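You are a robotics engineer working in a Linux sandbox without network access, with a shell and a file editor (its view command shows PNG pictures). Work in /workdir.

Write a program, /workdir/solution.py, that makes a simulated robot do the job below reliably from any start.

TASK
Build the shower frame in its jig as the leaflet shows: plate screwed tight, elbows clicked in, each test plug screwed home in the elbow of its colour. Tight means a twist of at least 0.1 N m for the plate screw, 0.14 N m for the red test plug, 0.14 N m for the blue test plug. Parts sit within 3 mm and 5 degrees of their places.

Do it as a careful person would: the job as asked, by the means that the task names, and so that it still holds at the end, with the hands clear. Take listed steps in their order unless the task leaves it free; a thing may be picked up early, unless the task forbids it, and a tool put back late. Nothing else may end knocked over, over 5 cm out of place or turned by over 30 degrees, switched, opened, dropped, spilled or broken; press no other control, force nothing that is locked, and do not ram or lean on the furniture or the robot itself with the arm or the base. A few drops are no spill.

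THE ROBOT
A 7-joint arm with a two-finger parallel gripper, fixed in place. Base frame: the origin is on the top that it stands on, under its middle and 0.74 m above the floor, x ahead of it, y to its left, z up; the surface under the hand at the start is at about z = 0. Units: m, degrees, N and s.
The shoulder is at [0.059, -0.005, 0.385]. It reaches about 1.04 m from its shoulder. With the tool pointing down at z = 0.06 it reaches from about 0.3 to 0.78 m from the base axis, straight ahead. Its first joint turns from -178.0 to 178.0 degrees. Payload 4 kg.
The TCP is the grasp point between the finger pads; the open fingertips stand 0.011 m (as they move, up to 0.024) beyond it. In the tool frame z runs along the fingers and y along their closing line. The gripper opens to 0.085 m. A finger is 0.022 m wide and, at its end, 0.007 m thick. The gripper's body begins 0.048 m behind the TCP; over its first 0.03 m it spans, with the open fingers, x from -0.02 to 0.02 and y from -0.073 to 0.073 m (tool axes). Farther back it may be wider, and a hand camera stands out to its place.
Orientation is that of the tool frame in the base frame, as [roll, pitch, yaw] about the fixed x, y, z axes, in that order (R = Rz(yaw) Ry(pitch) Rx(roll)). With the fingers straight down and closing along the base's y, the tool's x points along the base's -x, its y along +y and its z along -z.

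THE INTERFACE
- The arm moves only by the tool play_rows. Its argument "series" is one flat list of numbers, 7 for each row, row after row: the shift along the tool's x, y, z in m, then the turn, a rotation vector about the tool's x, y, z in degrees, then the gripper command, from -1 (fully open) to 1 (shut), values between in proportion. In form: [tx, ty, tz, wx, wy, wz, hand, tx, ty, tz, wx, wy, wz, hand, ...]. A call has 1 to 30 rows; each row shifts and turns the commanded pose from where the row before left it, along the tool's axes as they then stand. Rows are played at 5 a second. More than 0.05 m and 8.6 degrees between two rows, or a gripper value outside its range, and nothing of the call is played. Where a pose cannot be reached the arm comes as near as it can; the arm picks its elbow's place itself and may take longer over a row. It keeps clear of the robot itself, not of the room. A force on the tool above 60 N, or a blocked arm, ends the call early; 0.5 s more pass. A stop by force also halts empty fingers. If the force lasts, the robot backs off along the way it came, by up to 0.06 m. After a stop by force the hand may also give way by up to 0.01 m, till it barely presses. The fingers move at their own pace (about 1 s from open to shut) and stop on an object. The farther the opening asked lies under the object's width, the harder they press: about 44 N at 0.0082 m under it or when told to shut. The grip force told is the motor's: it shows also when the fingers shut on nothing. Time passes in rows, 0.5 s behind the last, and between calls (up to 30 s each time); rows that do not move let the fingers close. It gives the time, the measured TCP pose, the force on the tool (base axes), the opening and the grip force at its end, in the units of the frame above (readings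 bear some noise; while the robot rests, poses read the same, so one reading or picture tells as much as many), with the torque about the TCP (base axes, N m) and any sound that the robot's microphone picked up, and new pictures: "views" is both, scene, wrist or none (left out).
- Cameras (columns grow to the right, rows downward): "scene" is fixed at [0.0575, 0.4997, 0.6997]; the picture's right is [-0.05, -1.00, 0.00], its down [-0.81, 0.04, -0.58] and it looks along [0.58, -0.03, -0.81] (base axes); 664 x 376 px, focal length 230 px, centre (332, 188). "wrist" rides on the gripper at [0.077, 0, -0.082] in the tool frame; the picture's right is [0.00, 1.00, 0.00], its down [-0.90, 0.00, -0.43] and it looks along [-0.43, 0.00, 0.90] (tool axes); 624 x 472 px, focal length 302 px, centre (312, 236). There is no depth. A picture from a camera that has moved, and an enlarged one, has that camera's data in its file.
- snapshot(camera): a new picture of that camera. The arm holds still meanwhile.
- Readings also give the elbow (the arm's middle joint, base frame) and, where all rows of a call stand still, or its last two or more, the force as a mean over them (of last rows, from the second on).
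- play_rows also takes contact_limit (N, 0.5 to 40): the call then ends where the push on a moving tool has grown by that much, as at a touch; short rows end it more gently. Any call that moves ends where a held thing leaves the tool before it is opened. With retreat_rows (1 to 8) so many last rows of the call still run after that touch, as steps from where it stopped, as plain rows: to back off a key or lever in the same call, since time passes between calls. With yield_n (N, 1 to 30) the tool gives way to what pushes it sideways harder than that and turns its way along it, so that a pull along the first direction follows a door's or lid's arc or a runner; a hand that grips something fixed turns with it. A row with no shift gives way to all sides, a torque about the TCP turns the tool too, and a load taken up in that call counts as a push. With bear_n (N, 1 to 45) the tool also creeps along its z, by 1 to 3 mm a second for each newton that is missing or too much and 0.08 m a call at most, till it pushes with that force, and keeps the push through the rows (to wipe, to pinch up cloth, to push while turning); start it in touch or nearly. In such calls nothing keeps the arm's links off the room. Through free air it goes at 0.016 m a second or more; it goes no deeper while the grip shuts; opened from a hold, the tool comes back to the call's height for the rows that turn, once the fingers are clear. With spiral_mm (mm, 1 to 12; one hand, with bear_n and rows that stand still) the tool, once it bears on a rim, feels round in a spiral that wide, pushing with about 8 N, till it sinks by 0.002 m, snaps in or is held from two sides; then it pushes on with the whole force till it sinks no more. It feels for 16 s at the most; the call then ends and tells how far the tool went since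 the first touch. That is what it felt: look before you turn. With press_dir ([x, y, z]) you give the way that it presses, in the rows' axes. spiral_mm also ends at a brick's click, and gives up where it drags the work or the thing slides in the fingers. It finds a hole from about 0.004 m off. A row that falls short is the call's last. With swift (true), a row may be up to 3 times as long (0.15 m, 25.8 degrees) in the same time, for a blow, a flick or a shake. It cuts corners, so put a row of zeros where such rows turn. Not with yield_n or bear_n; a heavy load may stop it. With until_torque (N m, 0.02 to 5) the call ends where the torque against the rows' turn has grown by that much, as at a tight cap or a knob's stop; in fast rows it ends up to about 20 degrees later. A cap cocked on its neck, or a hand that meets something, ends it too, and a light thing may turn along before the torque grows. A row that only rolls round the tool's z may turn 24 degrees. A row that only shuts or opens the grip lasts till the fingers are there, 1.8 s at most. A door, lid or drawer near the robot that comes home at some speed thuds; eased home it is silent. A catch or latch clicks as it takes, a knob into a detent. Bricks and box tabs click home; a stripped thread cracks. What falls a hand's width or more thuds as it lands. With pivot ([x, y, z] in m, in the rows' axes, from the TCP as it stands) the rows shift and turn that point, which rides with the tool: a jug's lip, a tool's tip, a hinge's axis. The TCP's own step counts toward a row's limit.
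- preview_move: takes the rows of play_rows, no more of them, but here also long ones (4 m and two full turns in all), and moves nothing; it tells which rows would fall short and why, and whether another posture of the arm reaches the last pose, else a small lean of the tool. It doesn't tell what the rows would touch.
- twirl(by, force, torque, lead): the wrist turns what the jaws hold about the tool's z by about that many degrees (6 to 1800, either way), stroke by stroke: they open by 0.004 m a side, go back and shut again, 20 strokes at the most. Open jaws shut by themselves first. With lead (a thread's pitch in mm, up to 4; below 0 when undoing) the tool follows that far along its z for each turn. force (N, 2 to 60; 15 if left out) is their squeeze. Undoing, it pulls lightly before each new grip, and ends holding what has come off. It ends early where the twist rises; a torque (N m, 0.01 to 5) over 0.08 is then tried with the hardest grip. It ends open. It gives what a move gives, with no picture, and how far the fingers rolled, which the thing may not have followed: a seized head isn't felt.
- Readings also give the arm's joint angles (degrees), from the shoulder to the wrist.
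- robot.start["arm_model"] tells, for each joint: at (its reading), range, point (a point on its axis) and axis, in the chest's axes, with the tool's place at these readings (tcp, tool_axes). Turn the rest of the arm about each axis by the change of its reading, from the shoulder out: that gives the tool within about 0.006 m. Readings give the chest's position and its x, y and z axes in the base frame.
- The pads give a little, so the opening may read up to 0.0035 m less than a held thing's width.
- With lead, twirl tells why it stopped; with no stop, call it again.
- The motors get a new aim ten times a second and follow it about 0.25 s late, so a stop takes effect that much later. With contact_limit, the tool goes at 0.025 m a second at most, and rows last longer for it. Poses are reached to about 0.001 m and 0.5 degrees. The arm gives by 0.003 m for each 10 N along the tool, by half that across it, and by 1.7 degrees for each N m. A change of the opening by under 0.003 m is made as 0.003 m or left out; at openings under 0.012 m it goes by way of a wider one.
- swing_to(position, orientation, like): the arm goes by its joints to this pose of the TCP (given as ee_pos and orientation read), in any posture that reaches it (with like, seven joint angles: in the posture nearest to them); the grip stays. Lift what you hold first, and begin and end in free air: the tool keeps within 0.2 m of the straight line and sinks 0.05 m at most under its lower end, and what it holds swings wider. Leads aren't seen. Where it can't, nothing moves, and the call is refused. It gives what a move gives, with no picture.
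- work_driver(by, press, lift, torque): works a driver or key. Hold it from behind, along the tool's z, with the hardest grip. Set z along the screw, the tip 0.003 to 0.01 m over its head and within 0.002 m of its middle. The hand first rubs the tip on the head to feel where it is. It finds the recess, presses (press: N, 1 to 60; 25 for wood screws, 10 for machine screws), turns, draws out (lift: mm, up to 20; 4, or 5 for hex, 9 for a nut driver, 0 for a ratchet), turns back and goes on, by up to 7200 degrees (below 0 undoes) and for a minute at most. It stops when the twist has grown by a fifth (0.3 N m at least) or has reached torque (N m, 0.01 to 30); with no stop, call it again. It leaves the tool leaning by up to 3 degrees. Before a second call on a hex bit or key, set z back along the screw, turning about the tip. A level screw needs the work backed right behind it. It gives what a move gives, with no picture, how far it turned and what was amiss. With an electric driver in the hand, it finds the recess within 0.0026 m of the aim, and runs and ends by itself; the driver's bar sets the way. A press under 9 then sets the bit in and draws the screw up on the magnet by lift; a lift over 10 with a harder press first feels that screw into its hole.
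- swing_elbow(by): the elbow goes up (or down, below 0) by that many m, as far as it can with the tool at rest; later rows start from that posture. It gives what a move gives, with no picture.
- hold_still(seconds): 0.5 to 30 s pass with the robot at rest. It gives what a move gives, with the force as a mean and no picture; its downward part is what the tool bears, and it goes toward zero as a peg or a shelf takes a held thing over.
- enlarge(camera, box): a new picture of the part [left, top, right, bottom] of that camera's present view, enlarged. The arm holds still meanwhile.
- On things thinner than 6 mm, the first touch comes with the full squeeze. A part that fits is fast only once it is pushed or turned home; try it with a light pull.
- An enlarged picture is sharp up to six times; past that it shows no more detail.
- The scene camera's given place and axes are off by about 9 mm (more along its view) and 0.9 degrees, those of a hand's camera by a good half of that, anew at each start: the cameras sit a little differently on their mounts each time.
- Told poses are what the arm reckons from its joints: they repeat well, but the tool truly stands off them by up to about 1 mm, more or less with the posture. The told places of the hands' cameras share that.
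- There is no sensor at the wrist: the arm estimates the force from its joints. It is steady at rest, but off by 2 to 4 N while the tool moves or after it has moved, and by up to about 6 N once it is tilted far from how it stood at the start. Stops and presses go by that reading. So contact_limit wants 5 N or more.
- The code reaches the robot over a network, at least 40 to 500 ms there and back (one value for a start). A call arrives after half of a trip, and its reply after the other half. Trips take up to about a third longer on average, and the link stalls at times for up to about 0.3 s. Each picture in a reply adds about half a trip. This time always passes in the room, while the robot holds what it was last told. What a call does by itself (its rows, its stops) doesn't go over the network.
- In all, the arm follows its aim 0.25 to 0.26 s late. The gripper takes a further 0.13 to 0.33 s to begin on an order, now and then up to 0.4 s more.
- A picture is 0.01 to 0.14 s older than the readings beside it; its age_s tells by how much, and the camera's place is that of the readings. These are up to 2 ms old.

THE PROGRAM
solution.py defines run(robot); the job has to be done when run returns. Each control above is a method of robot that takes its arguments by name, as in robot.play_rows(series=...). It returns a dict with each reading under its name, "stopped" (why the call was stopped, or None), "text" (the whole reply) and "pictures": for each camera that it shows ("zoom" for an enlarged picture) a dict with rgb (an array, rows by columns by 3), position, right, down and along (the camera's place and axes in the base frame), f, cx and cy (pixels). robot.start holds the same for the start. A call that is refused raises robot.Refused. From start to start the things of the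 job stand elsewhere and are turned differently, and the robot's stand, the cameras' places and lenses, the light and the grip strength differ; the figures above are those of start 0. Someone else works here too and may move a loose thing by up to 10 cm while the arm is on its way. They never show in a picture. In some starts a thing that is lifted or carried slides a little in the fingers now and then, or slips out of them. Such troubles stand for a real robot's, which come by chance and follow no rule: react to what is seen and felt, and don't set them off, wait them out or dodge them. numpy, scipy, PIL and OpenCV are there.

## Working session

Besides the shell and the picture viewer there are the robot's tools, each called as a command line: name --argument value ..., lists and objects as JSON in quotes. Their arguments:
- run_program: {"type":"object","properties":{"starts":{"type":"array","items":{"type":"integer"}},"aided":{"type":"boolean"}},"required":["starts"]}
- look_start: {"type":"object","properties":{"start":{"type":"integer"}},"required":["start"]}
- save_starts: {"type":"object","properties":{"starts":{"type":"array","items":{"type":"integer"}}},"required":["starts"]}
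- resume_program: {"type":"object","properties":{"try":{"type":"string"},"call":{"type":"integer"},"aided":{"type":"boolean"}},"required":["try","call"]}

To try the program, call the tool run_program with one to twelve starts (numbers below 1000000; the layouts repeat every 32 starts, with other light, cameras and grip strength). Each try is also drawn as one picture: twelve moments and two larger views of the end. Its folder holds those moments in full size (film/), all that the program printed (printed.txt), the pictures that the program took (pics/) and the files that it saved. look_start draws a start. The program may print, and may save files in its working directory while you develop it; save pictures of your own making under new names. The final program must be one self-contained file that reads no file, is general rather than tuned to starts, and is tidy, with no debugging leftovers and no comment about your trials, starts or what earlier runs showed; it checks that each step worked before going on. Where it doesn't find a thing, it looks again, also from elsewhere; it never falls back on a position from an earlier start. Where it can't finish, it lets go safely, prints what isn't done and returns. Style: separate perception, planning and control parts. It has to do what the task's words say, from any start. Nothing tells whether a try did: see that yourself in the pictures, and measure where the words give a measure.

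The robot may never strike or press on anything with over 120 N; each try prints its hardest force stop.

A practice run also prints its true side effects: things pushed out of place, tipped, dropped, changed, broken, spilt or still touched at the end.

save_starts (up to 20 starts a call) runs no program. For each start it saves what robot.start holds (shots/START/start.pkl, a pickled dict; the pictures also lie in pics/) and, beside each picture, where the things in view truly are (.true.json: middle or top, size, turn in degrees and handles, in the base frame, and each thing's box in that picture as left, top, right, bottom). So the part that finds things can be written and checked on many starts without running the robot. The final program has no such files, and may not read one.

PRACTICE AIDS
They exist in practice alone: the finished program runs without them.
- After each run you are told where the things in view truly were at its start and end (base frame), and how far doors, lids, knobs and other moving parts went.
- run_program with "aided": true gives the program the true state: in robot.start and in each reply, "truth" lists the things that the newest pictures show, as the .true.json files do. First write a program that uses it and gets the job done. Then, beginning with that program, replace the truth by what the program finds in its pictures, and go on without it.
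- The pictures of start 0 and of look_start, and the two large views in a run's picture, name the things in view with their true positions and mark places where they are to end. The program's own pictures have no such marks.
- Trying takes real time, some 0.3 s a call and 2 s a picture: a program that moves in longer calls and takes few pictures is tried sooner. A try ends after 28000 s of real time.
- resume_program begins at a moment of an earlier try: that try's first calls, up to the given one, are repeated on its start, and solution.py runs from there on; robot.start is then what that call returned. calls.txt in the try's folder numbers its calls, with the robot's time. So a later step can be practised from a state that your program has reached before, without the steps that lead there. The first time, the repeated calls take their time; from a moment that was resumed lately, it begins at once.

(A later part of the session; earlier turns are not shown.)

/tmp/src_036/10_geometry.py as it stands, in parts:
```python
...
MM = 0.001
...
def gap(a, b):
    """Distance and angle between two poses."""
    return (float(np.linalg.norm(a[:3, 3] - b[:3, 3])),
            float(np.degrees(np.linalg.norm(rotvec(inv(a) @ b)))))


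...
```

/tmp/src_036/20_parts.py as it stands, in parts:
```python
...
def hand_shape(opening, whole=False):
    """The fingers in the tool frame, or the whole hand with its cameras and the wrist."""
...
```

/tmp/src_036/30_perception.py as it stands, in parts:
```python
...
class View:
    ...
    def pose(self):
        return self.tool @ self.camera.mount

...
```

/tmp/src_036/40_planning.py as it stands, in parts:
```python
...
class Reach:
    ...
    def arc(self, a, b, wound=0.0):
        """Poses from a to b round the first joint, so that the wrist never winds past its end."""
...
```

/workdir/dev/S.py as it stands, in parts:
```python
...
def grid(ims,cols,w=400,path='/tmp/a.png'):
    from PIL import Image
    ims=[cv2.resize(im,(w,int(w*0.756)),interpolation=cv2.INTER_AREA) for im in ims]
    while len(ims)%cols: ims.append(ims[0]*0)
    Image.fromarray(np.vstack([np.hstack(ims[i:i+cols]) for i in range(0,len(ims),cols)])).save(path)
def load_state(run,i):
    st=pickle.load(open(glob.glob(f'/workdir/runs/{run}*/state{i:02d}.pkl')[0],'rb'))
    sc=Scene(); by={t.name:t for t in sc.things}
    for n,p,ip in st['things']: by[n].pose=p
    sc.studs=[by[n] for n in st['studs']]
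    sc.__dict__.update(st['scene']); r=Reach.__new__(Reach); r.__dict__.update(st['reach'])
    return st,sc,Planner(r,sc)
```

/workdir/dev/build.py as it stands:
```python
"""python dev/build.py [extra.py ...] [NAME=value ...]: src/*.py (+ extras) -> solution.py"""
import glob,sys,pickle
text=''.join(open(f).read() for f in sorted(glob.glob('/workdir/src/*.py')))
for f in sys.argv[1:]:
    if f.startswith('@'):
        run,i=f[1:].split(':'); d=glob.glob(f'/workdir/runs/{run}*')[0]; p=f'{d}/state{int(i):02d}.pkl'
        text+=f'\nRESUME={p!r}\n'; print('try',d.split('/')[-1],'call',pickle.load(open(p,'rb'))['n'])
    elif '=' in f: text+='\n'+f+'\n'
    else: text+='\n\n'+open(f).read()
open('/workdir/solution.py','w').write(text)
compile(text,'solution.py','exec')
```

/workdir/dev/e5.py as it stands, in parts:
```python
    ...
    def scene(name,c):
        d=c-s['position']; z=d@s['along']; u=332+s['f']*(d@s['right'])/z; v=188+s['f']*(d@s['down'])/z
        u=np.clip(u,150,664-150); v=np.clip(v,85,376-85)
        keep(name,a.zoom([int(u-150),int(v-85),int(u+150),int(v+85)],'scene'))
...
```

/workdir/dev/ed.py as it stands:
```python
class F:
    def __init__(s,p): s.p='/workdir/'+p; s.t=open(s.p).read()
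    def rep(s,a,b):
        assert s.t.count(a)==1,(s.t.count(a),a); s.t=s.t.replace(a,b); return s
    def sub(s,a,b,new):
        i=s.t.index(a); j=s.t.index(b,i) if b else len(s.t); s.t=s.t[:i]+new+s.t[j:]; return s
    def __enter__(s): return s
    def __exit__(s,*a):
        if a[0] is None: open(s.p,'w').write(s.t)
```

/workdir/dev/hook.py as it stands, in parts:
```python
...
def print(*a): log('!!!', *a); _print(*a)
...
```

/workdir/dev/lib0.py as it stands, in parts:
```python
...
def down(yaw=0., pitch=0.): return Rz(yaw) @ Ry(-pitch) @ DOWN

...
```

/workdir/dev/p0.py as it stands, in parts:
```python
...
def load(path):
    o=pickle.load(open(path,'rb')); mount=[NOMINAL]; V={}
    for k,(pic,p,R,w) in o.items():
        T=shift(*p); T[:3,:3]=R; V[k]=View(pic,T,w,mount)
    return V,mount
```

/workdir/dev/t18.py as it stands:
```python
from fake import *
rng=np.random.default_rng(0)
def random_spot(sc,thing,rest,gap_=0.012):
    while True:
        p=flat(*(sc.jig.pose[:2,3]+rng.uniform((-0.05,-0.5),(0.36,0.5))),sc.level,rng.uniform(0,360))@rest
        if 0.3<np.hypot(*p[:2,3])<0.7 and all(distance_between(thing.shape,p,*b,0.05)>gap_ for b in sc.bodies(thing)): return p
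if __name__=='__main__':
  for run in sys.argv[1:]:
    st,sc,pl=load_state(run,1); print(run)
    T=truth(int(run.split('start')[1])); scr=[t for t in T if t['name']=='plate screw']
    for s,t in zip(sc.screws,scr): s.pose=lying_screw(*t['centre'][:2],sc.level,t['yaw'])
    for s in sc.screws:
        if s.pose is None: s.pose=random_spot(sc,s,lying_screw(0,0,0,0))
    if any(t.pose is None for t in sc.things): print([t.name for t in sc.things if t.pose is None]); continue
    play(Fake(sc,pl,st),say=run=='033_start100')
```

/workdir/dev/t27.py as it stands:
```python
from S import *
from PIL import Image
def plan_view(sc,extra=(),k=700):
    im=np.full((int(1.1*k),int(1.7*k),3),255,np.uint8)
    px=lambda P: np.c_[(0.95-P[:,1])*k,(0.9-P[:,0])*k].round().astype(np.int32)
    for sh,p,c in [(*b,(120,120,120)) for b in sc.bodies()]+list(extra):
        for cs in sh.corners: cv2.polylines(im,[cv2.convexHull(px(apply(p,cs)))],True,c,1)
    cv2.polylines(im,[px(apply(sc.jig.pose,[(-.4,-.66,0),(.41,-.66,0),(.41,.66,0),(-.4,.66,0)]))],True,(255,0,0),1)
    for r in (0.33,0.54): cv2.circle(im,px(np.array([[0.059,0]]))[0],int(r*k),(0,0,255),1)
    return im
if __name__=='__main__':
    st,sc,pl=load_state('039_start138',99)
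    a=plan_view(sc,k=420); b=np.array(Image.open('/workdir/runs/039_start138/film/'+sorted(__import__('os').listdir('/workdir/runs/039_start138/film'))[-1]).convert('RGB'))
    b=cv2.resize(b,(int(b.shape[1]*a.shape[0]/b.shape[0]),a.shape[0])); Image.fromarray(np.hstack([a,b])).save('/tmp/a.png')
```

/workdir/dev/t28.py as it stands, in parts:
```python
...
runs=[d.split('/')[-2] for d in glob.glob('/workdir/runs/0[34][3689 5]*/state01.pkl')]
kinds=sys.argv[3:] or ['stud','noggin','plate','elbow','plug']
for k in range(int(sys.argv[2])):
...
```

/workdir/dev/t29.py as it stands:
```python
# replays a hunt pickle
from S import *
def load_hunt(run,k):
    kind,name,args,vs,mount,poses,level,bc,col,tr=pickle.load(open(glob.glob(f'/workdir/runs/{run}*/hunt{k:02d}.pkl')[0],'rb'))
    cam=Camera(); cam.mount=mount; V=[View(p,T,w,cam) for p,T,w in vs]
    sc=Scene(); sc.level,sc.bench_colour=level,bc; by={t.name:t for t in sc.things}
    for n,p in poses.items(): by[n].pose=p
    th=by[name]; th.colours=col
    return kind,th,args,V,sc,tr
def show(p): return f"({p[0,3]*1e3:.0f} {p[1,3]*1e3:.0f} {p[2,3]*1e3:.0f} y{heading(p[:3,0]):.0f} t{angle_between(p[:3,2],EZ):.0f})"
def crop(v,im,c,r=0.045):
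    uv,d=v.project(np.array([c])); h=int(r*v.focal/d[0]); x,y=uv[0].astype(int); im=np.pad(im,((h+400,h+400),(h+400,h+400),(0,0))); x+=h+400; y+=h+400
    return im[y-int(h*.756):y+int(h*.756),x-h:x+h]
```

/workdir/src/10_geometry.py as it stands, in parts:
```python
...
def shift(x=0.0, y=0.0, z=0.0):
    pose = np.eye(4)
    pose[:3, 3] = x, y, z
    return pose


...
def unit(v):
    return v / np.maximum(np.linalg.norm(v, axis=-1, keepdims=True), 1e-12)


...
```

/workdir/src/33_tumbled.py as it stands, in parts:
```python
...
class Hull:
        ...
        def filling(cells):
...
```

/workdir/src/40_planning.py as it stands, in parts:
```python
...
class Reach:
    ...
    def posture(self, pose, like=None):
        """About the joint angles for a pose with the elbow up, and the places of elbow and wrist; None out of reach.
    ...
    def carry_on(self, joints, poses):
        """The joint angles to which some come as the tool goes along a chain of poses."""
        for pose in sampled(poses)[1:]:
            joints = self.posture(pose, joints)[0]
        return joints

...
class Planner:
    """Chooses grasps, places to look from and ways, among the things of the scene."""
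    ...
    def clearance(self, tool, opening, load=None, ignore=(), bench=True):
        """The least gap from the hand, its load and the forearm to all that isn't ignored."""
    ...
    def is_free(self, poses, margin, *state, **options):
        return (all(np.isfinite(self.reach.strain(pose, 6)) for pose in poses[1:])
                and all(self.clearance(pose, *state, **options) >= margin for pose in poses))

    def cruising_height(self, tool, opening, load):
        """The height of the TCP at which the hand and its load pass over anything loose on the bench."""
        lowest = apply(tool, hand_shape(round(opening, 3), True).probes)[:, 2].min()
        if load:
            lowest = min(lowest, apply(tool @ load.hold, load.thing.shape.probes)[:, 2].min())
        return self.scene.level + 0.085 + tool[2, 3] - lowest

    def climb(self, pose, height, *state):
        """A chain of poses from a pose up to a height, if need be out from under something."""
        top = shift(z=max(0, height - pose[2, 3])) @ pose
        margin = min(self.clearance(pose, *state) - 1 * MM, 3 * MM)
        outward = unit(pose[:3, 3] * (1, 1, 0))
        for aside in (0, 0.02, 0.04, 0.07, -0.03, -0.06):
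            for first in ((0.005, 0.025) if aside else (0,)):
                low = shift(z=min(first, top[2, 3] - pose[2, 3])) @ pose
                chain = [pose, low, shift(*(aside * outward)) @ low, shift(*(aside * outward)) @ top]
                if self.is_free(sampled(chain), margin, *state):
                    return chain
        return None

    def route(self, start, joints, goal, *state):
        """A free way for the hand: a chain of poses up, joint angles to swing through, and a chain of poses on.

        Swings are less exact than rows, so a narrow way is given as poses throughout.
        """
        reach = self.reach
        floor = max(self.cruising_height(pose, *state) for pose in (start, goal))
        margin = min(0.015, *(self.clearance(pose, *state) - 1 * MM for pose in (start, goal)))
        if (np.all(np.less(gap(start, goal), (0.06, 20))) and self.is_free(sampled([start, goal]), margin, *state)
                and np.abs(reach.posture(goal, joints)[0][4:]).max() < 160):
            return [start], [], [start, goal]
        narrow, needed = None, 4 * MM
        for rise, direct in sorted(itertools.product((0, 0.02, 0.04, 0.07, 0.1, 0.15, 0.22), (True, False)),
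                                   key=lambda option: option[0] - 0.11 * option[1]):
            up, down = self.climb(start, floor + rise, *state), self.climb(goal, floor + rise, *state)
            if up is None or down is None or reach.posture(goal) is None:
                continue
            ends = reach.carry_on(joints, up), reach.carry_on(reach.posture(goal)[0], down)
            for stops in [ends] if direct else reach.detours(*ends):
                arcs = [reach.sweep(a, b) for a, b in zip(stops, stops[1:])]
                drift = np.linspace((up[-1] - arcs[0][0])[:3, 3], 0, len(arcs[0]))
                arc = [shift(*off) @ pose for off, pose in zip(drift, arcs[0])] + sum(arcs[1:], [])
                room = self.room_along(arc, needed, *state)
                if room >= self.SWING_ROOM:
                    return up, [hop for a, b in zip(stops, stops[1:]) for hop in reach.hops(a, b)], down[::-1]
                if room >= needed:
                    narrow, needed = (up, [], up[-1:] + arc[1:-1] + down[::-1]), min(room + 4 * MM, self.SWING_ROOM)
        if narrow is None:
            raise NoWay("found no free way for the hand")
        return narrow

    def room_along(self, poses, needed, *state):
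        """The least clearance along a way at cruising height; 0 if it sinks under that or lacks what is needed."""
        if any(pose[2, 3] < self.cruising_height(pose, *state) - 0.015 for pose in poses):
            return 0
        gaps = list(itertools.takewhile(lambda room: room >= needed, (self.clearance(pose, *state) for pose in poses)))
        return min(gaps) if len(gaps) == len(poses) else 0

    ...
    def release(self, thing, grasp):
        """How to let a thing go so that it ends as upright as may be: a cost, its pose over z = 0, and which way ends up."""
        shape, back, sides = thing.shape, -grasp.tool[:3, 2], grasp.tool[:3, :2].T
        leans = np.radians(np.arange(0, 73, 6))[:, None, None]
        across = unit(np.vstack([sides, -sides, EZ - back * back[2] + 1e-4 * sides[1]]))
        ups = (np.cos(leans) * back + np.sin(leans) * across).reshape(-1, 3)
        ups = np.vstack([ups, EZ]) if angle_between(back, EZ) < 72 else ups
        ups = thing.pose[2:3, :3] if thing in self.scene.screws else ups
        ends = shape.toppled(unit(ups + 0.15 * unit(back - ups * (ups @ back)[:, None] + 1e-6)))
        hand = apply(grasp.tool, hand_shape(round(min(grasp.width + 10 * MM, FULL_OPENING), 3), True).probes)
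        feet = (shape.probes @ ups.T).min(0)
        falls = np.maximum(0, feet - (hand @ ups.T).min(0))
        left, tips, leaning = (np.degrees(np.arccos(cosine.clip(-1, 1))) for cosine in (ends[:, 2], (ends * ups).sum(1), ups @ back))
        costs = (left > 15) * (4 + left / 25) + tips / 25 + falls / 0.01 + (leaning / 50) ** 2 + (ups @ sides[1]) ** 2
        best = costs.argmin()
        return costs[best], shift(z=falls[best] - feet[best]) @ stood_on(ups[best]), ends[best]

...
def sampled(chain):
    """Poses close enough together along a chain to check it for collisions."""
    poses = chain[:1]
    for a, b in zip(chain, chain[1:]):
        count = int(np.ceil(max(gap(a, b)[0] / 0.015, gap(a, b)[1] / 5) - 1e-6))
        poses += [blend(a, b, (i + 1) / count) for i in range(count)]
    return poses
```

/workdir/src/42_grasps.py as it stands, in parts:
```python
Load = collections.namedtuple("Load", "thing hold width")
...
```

```bash
cd /workdir/dev && cat >> t18.py <<'E'
E
python - <<'E'
s=open('t28.py').read()
s=s.replace("kinds=sys.argv[3:]","""_route=Planner.route; NW=[]
def route(s,start,joints,goal,opening,load):
    try: return _route(s,start,joints,goal,opening,load)
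    except NoWay:
        if load or sys._getframe(2).f_code.co_name=='approach': NW.append(1); pickle.dump((run,{t.name:t.pose for t in s.scene.things},start,joints,goal,opening,load and (load.thing.name,load.hold,load.width)),open(f'/tmp/nw_{seed}_{k}.pkl','wb'))
        raise
Planner.route=route
kinds=sys.argv[3:]""")
open('t28.py','w').write(s)
E
cat > t35.py <<'E'
from t27 import *
from t29 import show
def load_nw(f):
    run,poses,start,joints,goal,opening,l=pickle.load(open(f,'rb')); st,sc,pl=load_state(run,1); by={t.name:t for t in sc.things}
    for n,p in poses.items(): by[n].pose=p
    return sc,pl,start,joints,goal,(opening,l and Load(by[l[0]],*l[1:]))
if __name__=='__main__':
  ims=[]
  for f in sorted(glob.glob('/tmp/nw_*')):
    sc,pl,a,j,g,state=load_nw(f); R=pl.reach; h=max(pl.cruising_height(p,*state) for p in (a,g)); t0=time.process_time()
    try: pl.route(a,j,g,*state); print(f,'ok',round(time.process_time()-t0)); continue
    except NoWay: pass
    print(f,show(a),show(g),f'h{h:.2f}',j.round(),R.posture(g)[0].round(),f'cl {pl.clearance(a,*state)*1e3:.0f} {pl.clearance(g,*state)*1e3:.0f}')
    print('   climbs',[''.join('ny'[pl.climb(p,h+r,*state) is not None] for r in (0,0.02,0.04,0.07,0.1,0.15,0.22)) for p in (a,g)])
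    ex=[(hand_shape(0.05,True),p,c) for p,c in ((a,(0,150,0)),(g,(0,0,255)))]+([(state[1].thing.shape,p@state[1].hold,c) for p,c in ((a,(0,150,0)),(g,(0,0,255)))] if state[1] else [])
    ims.append(plan_view(sc,ex,260))
  if ims: grid(ims,3,440)
E
export OMP_NUM_THREADS=1; (timeout 550 python t28.py 11 25 > /tmp/o0 2>&1 & timeout 550 python t28.py 12 20 > /tmp/o1 2>&1; wait); python t35.py
```

```text
/tmp/nw_11_1.pkl (620 -221 52 y31 t180) (221 605 59 y-15 t132) h0.13 [-22.  63.   0.  71.   0.  46.  53.] [ 75.  62.   0. 113.  -0. -44. -90.] cl -28 20
   climbs ['yyyyyyy', 'yyyyyyy']
/tmp/nw_11_11.pkl (643 -170 51 y-21 t165) (581 -222 87 y-98 t132) h0.15 [-16.  57.   0.  89.   4.  18. -10.] [-33.  58.   0. 123.  25. -49. -89.] cl -66 20
   climbs ['yyyyyyy', 'yyyyyyy']
/tmp/nw_11_15.pkl (642 -301 41 y37 t165) (-2 -392 72 y-85 t114) h0.14 [-34.  67.   0.  64. -20.  46.  84.] [-59.  73.   0. 103.  62.  68. -85.] cl -6 20
   climbs ['yyyyyyy', 'yyyyyyy']
/tmp/nw_11_7.pkl (641 -170 33 y-5 t150) (433 -142 128 y-110 t108) h0.19 [-20.  59.   0. 104.  34. -14. -19.] [-57.  71.   0.  90. -50.  84. -15.] cl -8 20
   climbs ['yyyyyyy', 'yyyyyyy']
/tmp/nw_12_1.pkl (496 -251 389 y59 t180) (494 -276 319 y88 t126) h0.10 [-30.  28.   0.  73.   0.  79.  89.] [-51.  62.   0.  43. -36. 116. 135.] cl 25 10
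   climbs ['yyyyyyy', 'yyyyyyn']
/tmp/nw_12_10.pkl (619 -254 71 y178 t135) (557 -347 144 y-35 t108) h0.21 [ -36.   59.    0.  110. -138.   37.  -10.] [-35.  68.   0. 127.  -0. -86.  -0.] cl -11 20
   climbs ['yyyyyyy', 'yyyyyyy']
/tmp/nw_12_16.pkl (220 495 40 y132 t180) (356 75 149 y90 t180) h0.11 [72. 57.  0. 91.  0. 32. 60.] [ 14.  28.   0. 132.  -0.  20.  76.] cl -14 25
   climbs ['nnnnnnn', 'yyyyyyy']
```

```bash
cd /workdir/dev && cat > _e.py <<'E'
from ed import F
with F('src/40_planning.py') as f:
    f.sub('    def climb(self','    def route(self','''    def climb(self, pose, height, *state):
        """A chain of poses from a pose up to a height and into the clear, if need be out from under something."""
        top = shift(z=max(0, height - pose[2, 3])) @ pose
        margin = min(self.clearance(pose, *state) - 1 * MM, 3 * MM)
        outward = unit(pose[:3, 3] * (1, 1, 0))
        for aside in (0, 0.02, 0.04, 0.07, -0.03, -0.06, -0.1):
            for first in ((0.005, 0.025, height) if aside else (0,)):
                low = shift(z=min(first, top[2, 3] - pose[2, 3])) @ pose
                chain = [pose, low, shift(*(aside * outward)) @ low, shift(*(aside * outward)) @ top]
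                if self.clearance(chain[-1], *state) > 8 * MM and self.is_free(sampled(chain), margin, *state):
                    return chain
        return None

''')
    f.rep('''        costs = (left > 15) * (4 + left / 25) + tips / 25 + falls / 0.01 + (leaning / 50) ** 2 + (ups @ sides[1]) ** 2
''','''        costs = ((left > 15) * (4 + left / 25) + tips / 25 + falls / 0.01 + (ups @ shape.filling.mean(0) - feet) / 0.02
                 + (leaning / 50) ** 2 + (ups @ sides[1]) ** 2)
''')
E
python _e.py; export OMP_NUM_THREADS=1; python t35.py | cut -c1-150; rm /tmp/nw_*;  (timeout 500 python t28.py 11 25 > /tmp/o0 2>&1 & timeout 500 python t28.py 12 25 > /tmp/o1 2>&1; wait); cat /tmp/o0 /tmp/o1 | cut -c14-200 | sed 's/c[0-9.]* e\([0-9.]*\)//g; s/\[[ 0-9.-]*\] ok cpu[0-9]*//; s/  */ /g' | sort | uniq -c | tr -s ' ' | tr '\n' ';'
```

```text
/tmp/nw_11_1.pkl ok 1
/tmp/nw_11_11.pkl ok 0
/tmp/nw_11_15.pkl ok 1
/tmp/nw_11_7.pkl ok 1
/tmp/nw_12_1.pkl (496 -251 389 y59 t180) (494 -276 319 y88 t126) h0.10 [-30.  28.   0.  73.   0.  79.  89.] [-51.  62.   0.  43. -36. 116. 135.] cl 25
   climbs ['yyyyyyy', 'yyyyyyn']
/tmp/nw_12_10.pkl ok 2
/tmp/nw_12_16.pkl (220 495 40 y132 t180) (356 75 149 y90 t180) h0.11 [72. 57.  0. 91.  0. 32. 60.] [ 14.  28.   0. 132.  -0.  20.  76.] cl -14 25
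   climbs ['nnnnnnn', 'yyyyyyy']
 1 elbow t176 t104 >97 t18 >0 ; 1 elbow t45 ; 1 elbow t45 t6 >0 ; 1 elbow t97 t13 >0 ; 4 elbow t97 t18 >0 ; 1 elbow t97 t20 >0 ; 1 elbow t97 t26 >0 ; 1 noggin t180 [ 627. -295.] FAIL Trouble('found no way to take the drilled noggin')['install', 'fetch', 'pick', 'approach', 'plan'] cpu14 t180 >180 t180 >180 t; 1 noggin t180 [282. 605.] FAIL Trouble('found no way to take the drilled noggin')['install', 'fetch', 'pick', 'approach', 'plan'] cpu8 t180 >180 t180 >180 t180; 8 noggin t90 t42 >0 ; 4 plate t180 t63 >0 ; 3 plate t180 t78 >0 ; 1 plate t90 t24 >0 ; 1 plate t90 t42 >0 ; 1 plate t90 t48 >0 ; 1 plug t119 t57 >66 ; 2 plug t119 t57 >66 t0 >0 ; 1 plug t180 t123 >119 t15 >0 ; 2 plug t66 t0 >0 ; 1 plug t66 t21 >0 ; 1 plug t90 ; 1 plug t90 t0 >0 ; 1 plug t91 t11 >0 ; 1 stud t180 [ 646. -255.] FAIL NoWay('found no free way for the hand')['fit_stud', 'install', 'fetch', 'set_down', 'travel', 'route', 'route'] cpu20 t113 >90 ; 1 stud t180 [554. -53.] FAIL NoWay('found no free way for the hand')['fit_stud', 'install', 'fetch', 'set_down', 'travel', 'route', 'route'] cpu9 t144 >90 ; 1 stud t180 t144 >90 t0 >0 ; 5 stud t90 t0 >0 ; 2 stud t90 t24 >0 ;
```

```bash
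cd /workdir/dev && cat > _e.py <<'E'
from ed import F
with F('src/40_planning.py') as f:
    f.rep('''        costs = ((left > 15) * (4 + left / 25) + tips / 25 + falls / 0.01 + (ups @ shape.filling.mean(0) - feet) / 0.02
''','''        costs = ((left > 15) * (2 + left / 12) + tips / 25 + falls / 0.01 + ((ups @ shape.filling.mean(0) - feet) / 0.036) ** 2
''')
E
python _e.py; export OMP_NUM_THREADS=1; python t35.py | cut -c1-190; rm /tmp/nw_*;  (timeout 500 python t28.py 11 25 > /tmp/o0 2>&1 & timeout 500 python t28.py 12 25 > /tmp/o1 2>&1; wait); cat /tmp/o0 /tmp/o1 | cut -c14-200 | sed 's/c[0-9.]* e\([0-9.]*\)//g; s/\[[ 0-9.-]*\] ok cpu[0-9]*//; s/  */ /g' | sort | uniq -c | tr -s ' ' | tr '\n' ';'
```

```text
/tmp/nw_12_10.pkl (20 -330 40 y157 t150) (60 -339 85 y-152 t120) h0.15 [-124.   56.    0.  128.  -85.   29.    8.] [ -42.   68.    0.  126. -102.  -56.  -15.] cl 12 20
   climbs ['yyyyyyy', 'yyyyyyy']
/tmp/nw_12_20.pkl (37 -259 51 y151 t135) (181 -308 87 y-132 t135) h0.15 [-144.   65.    0.  137.  -88.   40.   32.] [-28.  57.   0. 132. -95. -44. -12.] cl 6 20
   climbs ['yyyyyyy', 'yyyyyyy']
 1 elbow t176 t104 >97 t24 >0 ; 1 elbow t45 ; 1 elbow t45 t6 >0 ; 1 elbow t97 t13 >0 ; 4 elbow t97 t24 >0 ; 2 elbow t97 t26 >0 ; 2 noggin t180 t114 >90 t42 >0 ; 8 noggin t90 t42 >0 ; 7 plate t180 t63 >0 ; 1 plate t90 t24 >0 ; 1 plate t90 t48 >0 ; 1 plate t90 t54 >0 ; 2 plug t119 t57 >66 ; 1 plug t119 t57 >66 t6 >0 ; 1 plug t180 t96 >90 t6 >0 ; 2 plug t66 t0 >0 ; 1 plug t66 t21 >0 ; 1 plug t90 ; 1 plug t90 t0 >0 ; 1 plug t91 t11 >0 ; 1 stud t180 [ 646. -255.] FAIL NoWay('found no free way for the hand')['fit_stud', 'install', 'fetch', 'set_down', 'travel', 'route', 'route'] cpu18 t113 >90 ; 2 stud t180 t144 >90 t0 >0 ; 5 stud t90 t0 >0 ; 2 stud t90 t24 >0 ;
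```

```bash
cd /workdir/dev && cat > _e.py <<'E'
from ed import F
with F('src/40_planning.py') as f:
    f.rep('''                    narrow, needed = (up, [], up[-1:] + arc[1:-1] + down[::-1]), min(room + 4 * MM, self.SWING_ROOM)
''','''                    narrow, needed = (up, [], up[-1:] + arc[1:-1] + down[::-1]), min(room + 4 * MM, self.SWING_ROOM)
            if narrow is None and not direct and self.goes_straight(ends[0], up[-1], down[-1], needed, *state):
                narrow = up, [], up[-1:] + down[::-1]
''')
    f.rep('''        if (np.all(np.less(gap(start, goal), (0.06, 20))) and self.is_free(sampled([start, goal]), margin, *state)
                and np.abs(reach.posture(goal, joints)[0][4:]).max() < 160):
            return''','''        if np.all(np.less(gap(start, goal), (0.06, 20))) and self.goes_straight(joints, start, goal, margin, *state):
            return''')
    f.rep('''    def room_along(self''','''    def goes_straight(self, joints, start, goal, margin, *state):
        """Whether the straight way between two poses is free and doesn't wind the wrist up."""
        return (self.is_free(sampled([start, goal]), margin, *state)
                and np.abs(self.reach.carry_on(joints, [start, goal])[4:]).max() < 160)

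    def room_along(self''')
E
python _e.py; export OMP_NUM_THREADS=1; python t35.py | cut -c1-190; rm /tmp/nw_*;  (timeout 540 python t28.py 13 30 > /tmp/o0 2>&1 & timeout 540 python t28.py 14 30 stud noggin elbow > /tmp/o1 2>&1; wait); cat /tmp/o0 /tmp/o1 | cut -c14-200 | sed 's/c[0-9.]* e\([0-9.]*\)//g; s/\[[ 0-9.-]*\] ok cpu[0-9]*//; s/  */ /g; s/t[0-9]* >/>/g' | sort | uniq -c | tr -s ' ' | tr '\n' ';'
```

```text
/tmp/nw_12_10.pkl ok 3
 1 elbow t176 >0 ; 1 elbow t176 >97 >0 ; 1 elbow t176 >97 JUMP85 [ 77. 37. 0. 123. 27. 4. 60.] >0 ; 2 elbow t45 >0 ; 11 elbow t97 >0 ; 8 noggin t180 >90 >0 ; 8 noggin t90 >0 ; 2 plate t180 >0 ; 4 plate t90 >0 ; 1 plug t119 >0 ; 1 plug t119 >66 >0 ; 1 plug t180 >90 ; 1 plug t66 ; 1 plug t66 >0 ; 1 plug t91 >0 ; 4 stud t180 >90 >0 ; 1 stud t180 >90 JUMP8 [ -68. 45. 0. 105. -154. -59. 172.] JUMP8 [ -68. 47. 0. 102. -155. -63. 179.] JUMP180 [-67. 49. 0. ; 10 stud t90 >0 ; 1 stud t90 JUMP78 [ 60. 21. 0. 129. 62. 1. -63.] >0 ;
```

```bash
cd /workdir/runs && for d in 0*_start*; do [ -f $d/log.txt ] || continue; awk -v d=${d:1:2}/${d:9} '/^!!! DROP/{inj=1} /has left the fingers/{s=$0; sub(/.*the /,"",s); s=$0; sub(/ has left.*/,"",s); n=split(s,a," "); if(!inj) printf "%s:%s ", d, a[n]; inj=0}' $d/log.txt; done; cd ..; python dev/build.py dev/hook.py dev/drill.py; python -c "import ast;ast.parse(open('solution.py').read())"
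```

```text
16/2:{thing.name} 16/2:stud 33/103:elbow 33/105:noggin 33/107:elbow 34/113:noggin 34/119:stud 36/117:noggin 36/120:noggin 36/127:stud 39/139:elbow 39/143:noggin 39/143:screw 40/141:elbow 40/141:elbow 40/141:elbow 45/147:noggin 45/150:stud 45/150:noggin 45/153:stud 45/154:elbow 45/156:stud 
```

run_program --starts '[157,158,159,160,161,162,163,164,165,166]' --aided true

```text
start 157: the program ran to its end; ended at 1226 s after 466 calls; force stops 2, the hardest at 69 N; side effects: sf bearer is still touched; picture: runs/046_start157/film.png
truly, at the start (base frame, m): housed stud middle [0.382, 0.621, 0.032], turned -53.0 degrees; housed stud middle [0.346, -0.118, 0.032], turned 8.0 degrees; drilled noggin middle [0.255, 0.437, 0.016], turned 11.0 degrees; clip noggin middle [0.351, 0.333, 0.029], turned -3.0 degrees; mixer plate middle [0.468, 0.171, 0.01], turned -83.0 degrees; plate screw middle [0.509, 0.006, 0.004], turned 101.0 degrees; red elbow tail middle [0.278, -0.257, 0.02], turned -95.0 degrees; red test plug middle [0.43, -0.197, 0.019], turned -55.0 degrees; plate screw middle [0.484, -0.099, 0.004], turned -74.0 degrees; blue elbow tail middle [0.269, -0.195, 0.02], turned -90.0 degrees; blue test plug middle [0.467, -0.258, 0.019], turned 169.0 degrees; leaflet middle [0.634, 0.115, 0.133], turned -90.0 degrees; orange screwdriver middle [0.244, -0.36, 0.015], turned -12.0 degrees
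truly, at the end (base frame, m): housed stud middle [0.296, 0.251, 0.047], turned -180.0 degrees; housed stud middle [0.296, -0.019, 0.047], turned 0.0 degrees; drilled noggin middle [0.115, 0.556, 0.146], turned 13.0 degrees; clip noggin middle [0.351, 0.333, 0.029], turned -3.0 degrees; mixer plate middle [0.468, 0.171, 0.01], turned -83.0 degrees; red elbow tail middle [0.278, -0.257, 0.02], turned -95.0 degrees; blue elbow tail middle [0.269, -0.195, 0.02], turned -90.0 degrees
DROP first stud [0.39 0.6  0.17] [-34.  13.  -4.]
left stud in the jig: the first stud has left the fingers
DROP drilled noggin [0.38 0.21 0.15] [ 5. 11. -5.]
drilled noggin on the studs: the drilled noggin has left the fingers
drilled noggin on the studs: the drilled noggin has left the fingers
drilled noggin on the studs: the drilled noggin has left the fingers
drilled noggin on the studs: the drilled noggin has left the fingers
drilled noggin on the studs: the drilled noggin has left the fingers
drilled noggin on the studs: the arm didn't get through: it fell short
drilled noggin on the studs: the arm didn't get through: it fell short
<run_path>.Trouble: GAVE UP drilled noggin on the studs

start 158: the program ran to its end; ended at 290 s after 106 calls; force stops 0; side effects: none; picture: runs/046_start158/film.png
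truly, at the start (base frame, m): housed stud middle [0.58, 0.378, 0.032], turned 94.0 degrees; housed stud middle [0.199, -0.228, 0.032], turned -35.0 degrees; drilled noggin middle [0.568, 0.202, 0.016], turned -44.0 degrees; clip noggin middle [0.459, 0.199, 0.029], turned -49.0 degrees; mixer plate middle [0.502, -0.097, 0.01], turned -132.0 degrees; red elbow tail middle [0.01, -0.257, 0.02], turned -136.0 degrees; red test plug middle [0.244, -0.384, 0.019], turned 26.0 degrees; blue elbow tail middle [0.074, -0.227, 0.02], turned -127.0 degrees; blue test plug middle [0.233, -0.478, 0.019], turned 47.0 degrees
truly, at the end (base frame, m): housed stud middle [0.58, 0.378, 0.032], turned 94.0 degrees; housed stud middle [0.503, 0.487, 0.019], turned 81.0 degrees; drilled noggin middle [0.568, 0.202, 0.016], turned -44.0 degrees; clip noggin middle [0.459, 0.199, 0.029], turned -49.0 degrees; mixer plate middle [0.502, -0.097, 0.01], turned -132.0 degrees; red elbow tail middle [0.01, -0.257, 0.02], turned -136.0 degrees; red test plug middle [0.244, -0.384, 0.019], turned 26.0 degrees; blue elbow tail middle [0.074, -0.227, 0.02], turned -127.0 degrees; blue test plug middle [0.233, -0.478, 0.019], turned 47.0 degrees
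DROP first stud [ 0.28 -0.09  0.18] [53.  4. -2.]
right stud in the jig: the first stud has left the fingers
right stud in the jig: found no way to take the first stud
right stud in the jig: found no way to take the first stud
right stud in the jig: found no way to take the first stud
right stud in the jig: found no way to take the first stud
right stud in the jig: found no way to take the first stud
right stud in the jig: found no way to take the first stud
<run_path>.Trouble: GAVE UP right stud in the jig

start 159: the program ran to its end; ended at 1093 s after 494 calls; force stops 0; side effects: none; picture: runs/046_start159/film.png
truly, at the start (base frame, m): housed stud middle [0.306, 0.624, 0.032], turned 21.0 degrees; housed stud middle [0.276, -0.068, 0.032], turned -11.0 degrees; drilled noggin middle [0.348, 0.501, 0.016], turned 1.0 degrees; clip noggin middle [0.347, 0.418, 0.029], turned 1.0 degrees; mixer plate middle [0.488, 0.236, 0.01], turned -90.0 degrees; plate screw middle [0.459, -0.146, 0.004], turned -83.0 degrees; red elbow tail middle [0.34, -0.208, 0.02], turned 85.0 degrees; red test plug middle [0.512, -0.113, 0.019], turned 162.0 degrees; plate screw middle [0.466, -0.039, 0.004], turned 72.0 degrees; blue elbow tail middle [0.269, -0.145, 0.02], turned -90.0 degrees; blue test plug middle [0.588, -0.189, 0.019], turned 51.0 degrees; leaflet middle [0.634, 0.165, 0.133], turned -90.0 degrees
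truly, at the end (base frame, m): housed stud middle [0.296, 0.3, 0.047], turned -180.0 degrees; housed stud middle [0.296, 0.03, 0.047], turned 0.0 degrees; drilled noggin middle [0.357, 0.165, 0.062], turned 90.0 degrees; clip noggin middle [0.237, 0.165, 0.075], turned 90.0 degrees; mixer plate middle [0.356, 0.166, 0.088], turned -90.0 degrees; red elbow tail middle [0.275, 0.24, 0.101], turned -90.0 degrees; red test plug middle [0.512, -0.113, 0.019], turned 162.0 degrees; blue elbow tail middle [0.274, -0.131, 0.015], turned 67.0 degrees; blue test plug middle [0.588, -0.189, 0.019], turned 51.0 degrees; orange screwdriver middle [0.26, -0.326, 0.015], turned 31.0 degrees
DROP first stud [0.38 0.43 0.15] [-40.  12.  -7.]
left stud in the jig: the first stud has left the fingers
DROP clip noggin [0.34 0.34 0.15] [-5. -6. -3.]
clip noggin on the studs: the clip noggin has left the fingers
DROP blue elbow [ 0.29 -0.07  0.16] [41.  1.  8.]
blue elbow clicked in: the blue elbow has left the fingers
blue elbow clicked in: found no way to take the blue elbow
blue elbow clicked in: the fingers met something on their way down to the blue elbow
blue elbow clicked in: found no way to take the blue elbow
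blue elbow clicked in: the fingers met something on their way down to the blue elbow
blue elbow clicked in: the fingers met something on their way down to the blue elbow
blue elbow clicked in: found no way to take the blue elbow
<run_path>.Trouble: GAVE UP blue elbow clicked in

start 160: the program ran to its end; ended at 1701 s after 744 calls; force stops 0; side effects: none; picture: runs/046_start160/film.png
truly, at the start (base frame, m): housed stud middle [0.274, 0.603, 0.032], turned -19.0 degrees; housed stud middle [0.362, -0.053, 0.032], turned -180.0 degrees; drilled noggin middle [0.423, 0.498, 0.016], turned 1.0 degrees; clip noggin middle [0.234, 0.396, 0.029], turned 174.0 degrees; mixer plate middle [0.467, 0.236, 0.01], turned -97.0 degrees; plate screw middle [0.569, -0.085, 0.004], turned -20.0 degrees; red elbow tail middle [0.206, -0.218, 0.02], turned -88.0 degrees; red test plug middle [0.39, -0.211, 0.019], turned -92.0 degrees; plate screw middle [0.429, -0.133, 0.004], turned -22.0 degrees; blue elbow tail middle [0.214, -0.143, 0.02], turned -99.0 degrees; blue test plug middle [0.475, -0.167, 0.019], turned -16.0 degrees; leaflet middle [0.623, 0.16, 0.133], turned -90.0 degrees
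truly, at the end (base frame, m): housed stud middle [0.296, 0.301, 0.047], turned 0.0 degrees; housed stud middle [0.296, 0.031, 0.047], turned 180.0 degrees; drilled noggin middle [0.357, 0.166, 0.062], turned 90.0 degrees; clip noggin middle [0.236, 0.166, 0.075], turned -90.0 degrees; mixer plate middle [0.357, 0.167, 0.088], turned -90.0 degrees; plate screw middle [0.569, -0.085, 0.004], turned -20.0 degrees; red elbow tail middle [0.276, 0.241, 0.101], turned -90.0 degrees; red test plug middle [0.357, 0.241, 0.134], turned 0.0 degrees; plate screw middle [0.437, -0.104, 0.004], turned 31.0 degrees; blue elbow tail middle [0.277, 0.091, 0.101], turned -90.0 degrees; blue test plug middle [0.357, 0.091, 0.135], turned 0.0 degrees; leaflet middle [0.623, 0.16, 0.133], turned -90.0 degrees
DROP first stud [0.33 0.35 0.15] [-42.  19.  -5.]
left stud in the jig: the first stud has left the fingers
DROP clip noggin [0.25 0.29 0.19] [ -4. -13.  -1.]
clip noggin on the studs: the clip noggin has left the fingers
DROP blue elbow [0.28 0.07 0.16] [36. -6. -8.]
blue elbow clicked in: the blue elbow has left the fingers
DROP red test plug [ 0.42 -0.14  0.2 ] [29. -2. -4.]
red test plug in its elbow: the red test plug has left the fingers
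red test plug in its elbow: found no way to take the red test plug
DROP blue test plug [ 0.46 -0.25  0.18] [15.  6.  2.]
blue test plug in its elbow: the blue test plug has left the fingers
BUILT

start 161: the program ran to its end; ended at 938 s after 391 calls; force stops 0; side effects: none; picture: runs/046_start161/film.png
truly, at the start (base frame, m): housed stud middle [0.343, 0.677, 0.032], turned 63.0 degrees; housed stud middle [0.313, -0.054, 0.032], turned -6.0 degrees; drilled noggin middle [0.352, 0.501, 0.016], turned -4.0 degrees; clip noggin middle [0.323, 0.392, 0.029], turned 4.0 degrees; mixer plate middle [0.479, 0.231, 0.01], turned -80.0 degrees; plate screw middle [0.476, -0.081, 0.004], turned 70.0 degrees; red elbow tail middle [0.168, -0.22, 0.02], turned -93.0 degrees; red test plug middle [0.456, -0.254, 0.019], turned -168.0 degrees; plate screw middle [0.48, -0.157, 0.004], turned 123.0 degrees; blue elbow tail middle [0.275, -0.145, 0.02], turned -102.0 degrees; blue test plug middle [0.599, -0.166, 0.019], turned 107.0 degrees; leaflet middle [0.634, 0.165, 0.133], turned -90.0 degrees
truly, at the end (base frame, m): housed stud middle [0.296, 0.301, 0.047], turned 0.0 degrees; housed stud middle [0.296, 0.031, 0.047], turned 0.0 degrees; drilled noggin middle [0.356, 0.166, 0.062], turned 90.0 degrees; clip noggin middle [0.236, 0.166, 0.075], turned -90.0 degrees; mixer plate middle [0.452, 0.215, 0.017], turned -93.0 degrees; red elbow tail middle [0.168, -0.22, 0.02], turned -93.0 degrees; red test plug middle [0.456, -0.254, 0.019], turned -168.0 degrees; blue elbow tail middle [0.275, -0.145, 0.02], turned -102.0 degrees; leaflet middle [0.634, 0.165, 0.133], turned -90.0 degrees
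DROP first stud [0.33 0.68 0.15] [-38.  28.  -2.]
left stud in the jig: the first stud has left the fingers
left stud in the jig: the first stud has left the fingers
DROP mixer plate [0.39 0.21 0.15] [ 6. -6.  5.]
mixer plate on the drilled noggin: the mixer plate has left the fingers
mixer plate on the drilled noggin: found no way to take the mixer plate
mixer plate on the drilled noggin: found no way to take the mixer plate
mixer plate on the drilled noggin: found no way to take the mixer plate
mixer plate on the drilled noggin: found no way to take the mixer plate
mixer plate on the drilled noggin: found no way to take the mixer plate
mixer plate on the drilled noggin: found no way to take the mixer plate
<run_path>.Trouble: GAVE UP mixer plate on the drilled noggin

start 162: the program ran to its end; ended at 2191 s after 891 calls; force stops 0; side effects: none; picture: runs/046_start162/film.png
truly, at the start (base frame, m): housed stud middle [0.078, 0.391, 0.032], turned -147.0 degrees; housed stud middle [0.47, -0.155, 0.032], turned 39.0 degrees; drilled noggin middle [0.224, 0.38, 0.016], turned 40.0 degrees; clip noggin middle [0.239, 0.267, 0.029], turned -133.0 degrees; mixer plate middle [0.454, 0.213, 0.01], turned -52.0 degrees; plate screw middle [0.748, 0.039, 0.004], turned -133.0 degrees; red elbow tail middle [0.582, -0.28, 0.02], turned -48.0 degrees; red test plug middle [0.732, -0.085, 0.019], turned -139.0 degrees; plate screw middle [0.654, -0.07, 0.004], turned 126.0 degrees; blue elbow tail middle [0.555, -0.196, 0.02], turned -57.0 degrees; blue test plug middle [0.816, -0.068, 0.019], turned 157.0 degrees; leaflet middle [0.615, 0.283, 0.133], turned -45.0 degrees
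truly, at the end (base frame, m): housed stud middle [0.28, 0.139, 0.047], turned 45.0 degrees; housed stud middle [0.471, -0.052, 0.047], turned 45.0 degrees; drilled noggin middle [0.418, 0.086, 0.062], turned -45.0 degrees; clip noggin middle [0.332, 0.001, 0.075], turned 135.0 degrees; mixer plate middle [0.419, 0.087, 0.088], turned -46.0 degrees; red elbow tail middle [0.309, 0.083, 0.101], turned -45.0 degrees; red test plug middle [0.366, 0.14, 0.134], turned 121.0 degrees; blue elbow tail middle [0.413, -0.024, 0.101], turned -45.0 degrees; blue test plug middle [0.471, 0.033, 0.134], turned 151.0 degrees; leaflet middle [0.62, 0.29, 0.133], turned -45.0 degrees
DROP first stud [0.22 0.32 0.2 ] [ 47. -26.   2.]
left stud in the jig: the first stud has left the fingers
left stud in the jig: found no free way for the hand
left stud in the jig: can't find the first stud
left stud in the jig: the fingers closed to 0 mm on the first stud
clip noggin on the studs: found no free way for the hand
clip noggin on the studs: found no free way for the hand
clip noggin on the studs: found no free way for the hand
clip noggin on the studs: found no free way for the hand
DROP clip noggin [0.35 0.17 0.16] [-2.  8.  4.]
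clip noggin on the studs: the clip noggin has left the fingers
DROP red elbow [ 0.54 -0.1   0.17] [-35.  -5.  -8.]
red elbow clicked in: the red elbow has left the fingers
DROP red test plug [0.66 0.03 0.21] [ 33. -11.   3.]
red test plug in its elbow: the red test plug has left the fingers
red test plug in its elbow: found no way to take the red test plug
DROP blue test plug [ 0.71 -0.02  0.21] [15.  7. -6.]
blue test plug in its elbow: the blue test plug has left the fingers
blue test plug in its elbow: found no way to take the blue test plug
BUILT

start 163: the program ran to its end; ended at 795 s after 373 calls; force stops 0; side effects: none; picture: runs/046_start163/film.png
truly, at the start (base frame, m): housed stud middle [0.239, 0.642, 0.032], turned -88.0 degrees; housed stud middle [0.314, -0.043, 0.032], turned -1.0 degrees; drilled noggin middle [0.32, 0.485, 0.016], turned 0.0 degrees; clip noggin middle [0.312, 0.409, 0.029], turned -5.0 degrees; mixer plate middle [0.478, 0.207, 0.01], turned -88.0 degrees; plate screw middle [0.48, 0.344, 0.004], turned 76.0 degrees; red elbow tail middle [0.251, -0.21, 0.02], turned -91.0 degrees; red test plug middle [0.569, -0.005, 0.019], turned 119.0 degrees; blue elbow tail middle [0.31, -0.125, 0.02], turned -87.0 degrees; blue test plug middle [0.482, -0.178, 0.019], turned 174.0 degrees; leaflet middle [0.628, 0.255, 0.133], turned -90.0 degrees
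truly, at the end (base frame, m): housed stud middle [0.296, 0.301, 0.047], turned 180.0 degrees; housed stud middle [0.295, 0.03, 0.047], turned 0.0 degrees; drilled noggin middle [0.356, 0.166, 0.062], turned 90.0 degrees; clip noggin middle [0.235, 0.165, 0.075], turned -90.0 degrees; mixer plate middle [0.282, 0.154, 0.043], turned -90.0 degrees; red elbow tail middle [0.251, -0.21, 0.02], turned -91.0 degrees; red test plug middle [0.569, -0.005, 0.019], turned 119.0 degrees; blue elbow tail middle [0.31, -0.125, 0.02], turned -87.0 degrees; blue test plug middle [0.482, -0.178, 0.019], turned 174.0 degrees
DROP first stud [0.24 0.64 0.15] [38. -9.  4.]
left stud in the jig: the first stud has left the fingers
left stud in the jig: the first stud has left the fingers
DROP mixer plate [0.33 0.18 0.15] [-4. 20.  6.]
mixer plate on the drilled noggin: the mixer plate has left the fingers
mixer plate on the drilled noggin: can't find the mixer plate
mixer plate on the drilled noggin: can't find the mixer plate
mixer plate on the drilled noggin: found no way to take the mixer plate
mixer plate on the drilled noggin: found no way to take the mixer plate
mixer plate on the drilled noggin: found no way to take the mixer plate
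mixer plate on the drilled noggin: found no way to take the mixer plate
<run_path>.Trouble: GAVE UP mixer plate on the drilled noggin

start 164: the program ran to its end; ended at 1714 s after 633 calls; force stops 0; side effects: none; picture: runs/046_start164/film.png
truly, at the start (base frame, m): housed stud middle [0.399, 0.658, 0.032], turned -158.0 degrees; housed stud middle [0.351, -0.085, 0.032], turned 1.0 degrees; drilled noggin middle [0.326, 0.534, 0.016], turned -7.0 degrees; clip noggin middle [0.272, 0.404, 0.029], turned -9.0 degrees; mixer plate middle [0.466, 0.215, 0.01], turned -88.0 degrees; plate screw middle [0.513, 0.081, 0.004], turned -117.0 degrees; red elbow tail middle [0.237, -0.203, 0.02], turned -91.0 degrees; red test plug middle [0.47, -0.175, 0.019], turned 33.0 degrees; plate screw middle [0.421, -0.169, 0.004], turned -66.0 degrees; blue elbow tail middle [0.269, -0.145, 0.02], turned -90.0 degrees; blue test plug middle [0.554, -0.167, 0.019], turned -8.0 degrees; leaflet middle [0.634, 0.165, 0.133], turned -90.0 degrees
truly, at the end (base frame, m): housed stud middle [0.296, 0.301, 0.047], turned -180.0 degrees; housed stud middle [0.296, 0.031, 0.047], turned -180.0 degrees; drilled noggin middle [0.356, 0.166, 0.062], turned 90.0 degrees; clip noggin middle [0.235, 0.166, 0.075], turned 90.0 degrees; mixer plate middle [0.356, 0.167, 0.088], turned -90.0 degrees; plate screw middle [0.513, 0.081, 0.004], turned -117.0 degrees; red elbow tail middle [0.275, 0.242, 0.101], turned -90.0 degrees; red test plug middle [0.36, 0.155, 0.096], turned 8.0 degrees; plate screw middle [0.421, -0.169, 0.004], turned -66.0 degrees; blue elbow tail middle [0.275, 0.091, 0.101], turned -89.0 degrees; blue test plug middle [0.554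, -0.167, 0.019], turned -8.0 degrees; leaflet middle [0.634, 0.165, 0.133], turned -90.0 degrees
DROP first stud [0.33 0.05 0.15] [36.  7.  6.]
right stud in the jig: the first stud has left the fingers
DROP clip noggin [0.26 0.19 0.19] [ 2. -4. -9.]
clip noggin on the studs: the clip noggin has left the fingers
DROP blue elbow [ 0.29 -0.01  0.16] [38. -6. -4.]
blue elbow clicked in: the blue elbow has left the fingers
DROP red test plug [0.37 0.23 0.2 ] [27. 20. -7.]
red test plug in its elbow: the red test plug has left the fingers
red test plug in its elbow: found no way to take the red test plug
red test plug in its elbow: found no way to take the red test plug
red test plug in its elbow: found no way to take the red test plug
red test plug in its elbow: found no way to take the red test plug
red test plug in its elbow: found no way to take the red test plug
red test plug in its elbow: found no way to take the red test plug
<run_path>.Trouble: GAVE UP red test plug in its elbow

start 165: the program ran to its end; ended at 617 s after 256 calls; force stops 0; side effects: none; picture: runs/046_start165/film.png
truly, at the start (base frame, m): housed stud middle [0.229, 0.558, 0.032], turned -3.0 degrees; housed stud middle [0.279, -0.061, 0.032], turned 8.0 degrees; drilled noggin middle [0.32, 0.488, 0.016], turned 0.0 degrees; clip noggin middle [0.333, 0.419, 0.029], turned -2.0 degrees; mixer plate middle [0.458, 0.26, 0.01], turned -91.0 degrees; red elbow tail middle [0.24, -0.224, 0.02], turned -93.0 degrees; red test plug middle [0.512, -0.036, 0.019], turned -117.0 degrees; plate screw middle [0.468, 0.108, 0.004], turned 69.0 degrees; blue elbow tail middle [0.238, -0.153, 0.02], turned -97.0 degrees; blue test plug middle [0.46, -0.174, 0.019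], turned -132.0 degrees; leaflet middle [0.623, 0.241, 0.133], turned -91.0 degrees
truly, at the end (base frame, m): housed stud middle [0.296, 0.301, 0.047], turned 0.0 degrees; housed stud middle [0.296, 0.031, 0.047], turned 0.0 degrees; drilled noggin middle [0.32, 0.488, 0.016], turned 0.0 degrees; clip noggin middle [0.331, 0.433, 0.029], turned -2.0 degrees; mixer plate middle [0.458, 0.26, 0.01], turned -91.0 degrees; red elbow tail middle [0.24, -0.224, 0.02], turned -93.0 degrees; red test plug middle [0.512, -0.036, 0.019], turned -117.0 degrees; plate screw middle [0.468, 0.108, 0.004], turned 69.0 degrees; blue elbow tail middle [0.238, -0.153, 0.02], turned -97.0 degrees; blue test plug middle [0.46, -0.174, 0.019], turned -132.0 degrees; leaflet middle [0.623, 0.241, 0.133], turned -91.0 degrees
DROP first stud [0.34 0.38 0.15] [-42.   1.   9.]
left stud in the jig: the first stud has left the fingers
left stud in the jig: can't find the first stud
drilled noggin on the studs: found no way to take the drilled noggin
drilled noggin on the studs: found no way to take the drilled noggin
drilled noggin on the studs: found no way to take the drilled noggin
drilled noggin on the studs: found no way to take the drilled noggin
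drilled noggin on the studs: found no way to take the drilled noggin
drilled noggin on the studs: found no way to take the drilled noggin
drilled noggin on the studs: found no way to take the drilled noggin
<run_path>.Trouble: GAVE UP drilled noggin on the studs

start 166: the program ran to its end; ended at 1524 s after 703 calls; force stops 0; side effects: none; picture: runs/046_start166/film.png
truly, at the start (base frame, m): housed stud middle [0.394, 0.715, 0.032], turned -165.0 degrees; housed stud middle [0.294, 0.045, 0.032], turned 9.0 degrees; drilled noggin middle [0.237, 0.588, 0.016], turned -2.0 degrees; clip noggin middle [0.298, 0.502, 0.029], turned 4.0 degrees; mixer plate middle [0.465, 0.316, 0.01], turned -97.0 degrees; plate screw middle [0.488, 0.067, 0.004], turned -137.0 degrees; red elbow tail middle [0.278, -0.116, 0.02], turned -85.0 degrees; red test plug middle [0.507, -0.017, 0.019], turned 117.0 degrees; plate screw middle [0.436, -0.008, 0.004], turned -107.0 degrees; blue elbow tail middle [0.258, -0.036, 0.02], turned -86.0 degrees; blue test plug middle [0.531, -0.124, 0.019], turned 49.0 degrees; leaflet middle [0.63, 0.309, 0.133], turned -89.0 degrees; orange screwdriver middle [0.383, -0.207, 0.015], turned 14.0 degrees
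truly, at the end (base frame, m): housed stud middle [0.296, 0.401, 0.047], turned -180.0 degrees; housed stud middle [0.296, 0.131, 0.047], turned 0.0 degrees; drilled noggin middle [0.356, 0.266, 0.062], turned 90.0 degrees; clip noggin middle [0.236, 0.266, 0.075], turned 90.0 degrees; mixer plate middle [0.356, 0.266, 0.088], turned -90.0 degrees; plate screw middle [0.488, 0.067, 0.004], turned -137.0 degrees; red elbow tail middle [0.274, 0.34, 0.101], turned -90.0 degrees; red test plug middle [0.322, 0.274, 0.028], turned -86.0 degrees; plate screw middle [0.435, -0.008, 0.004], turned -159.0 degrees; blue elbow tail middle [0.276, 0.191, 0.101], turned -90.0 degrees; blue test plug middle [0.531, -0.124, 0.019], turned 49.0 degrees; leaflet middle [0.63, 0.309, 0.133], turned -89.0 degrees
DROP first stud [0.21 0.76 0.19] [-43.  -2.  -2.]
left stud in the jig: the first stud has left the fingers
DROP drilled noggin [0.38 0.26 0.15] [ 6.  8. -8.]
drilled noggin on the studs: the drilled noggin has left the fingers
DROP red elbow [0.35 0.02 0.18] [36. 16.  2.]
red elbow clicked in: the red elbow has left the fingers
DROP red test plug [0.36 0.34 0.2 ] [21. -7.  7.]
red test plug in its elbow: the red test plug has left the fingers
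red test plug in its elbow: can't find the red test plug
red test plug in its elbow: can't find the red test plug
red test plug in its elbow: can't find the red test plug
red test plug in its elbow: can't find the red test plug
red test plug in its elbow: can't find the red test plug
red test plug in its elbow: found no way to take the red test plug
<run_path>.Trouble: GAVE UP red test plug in its elbow
```

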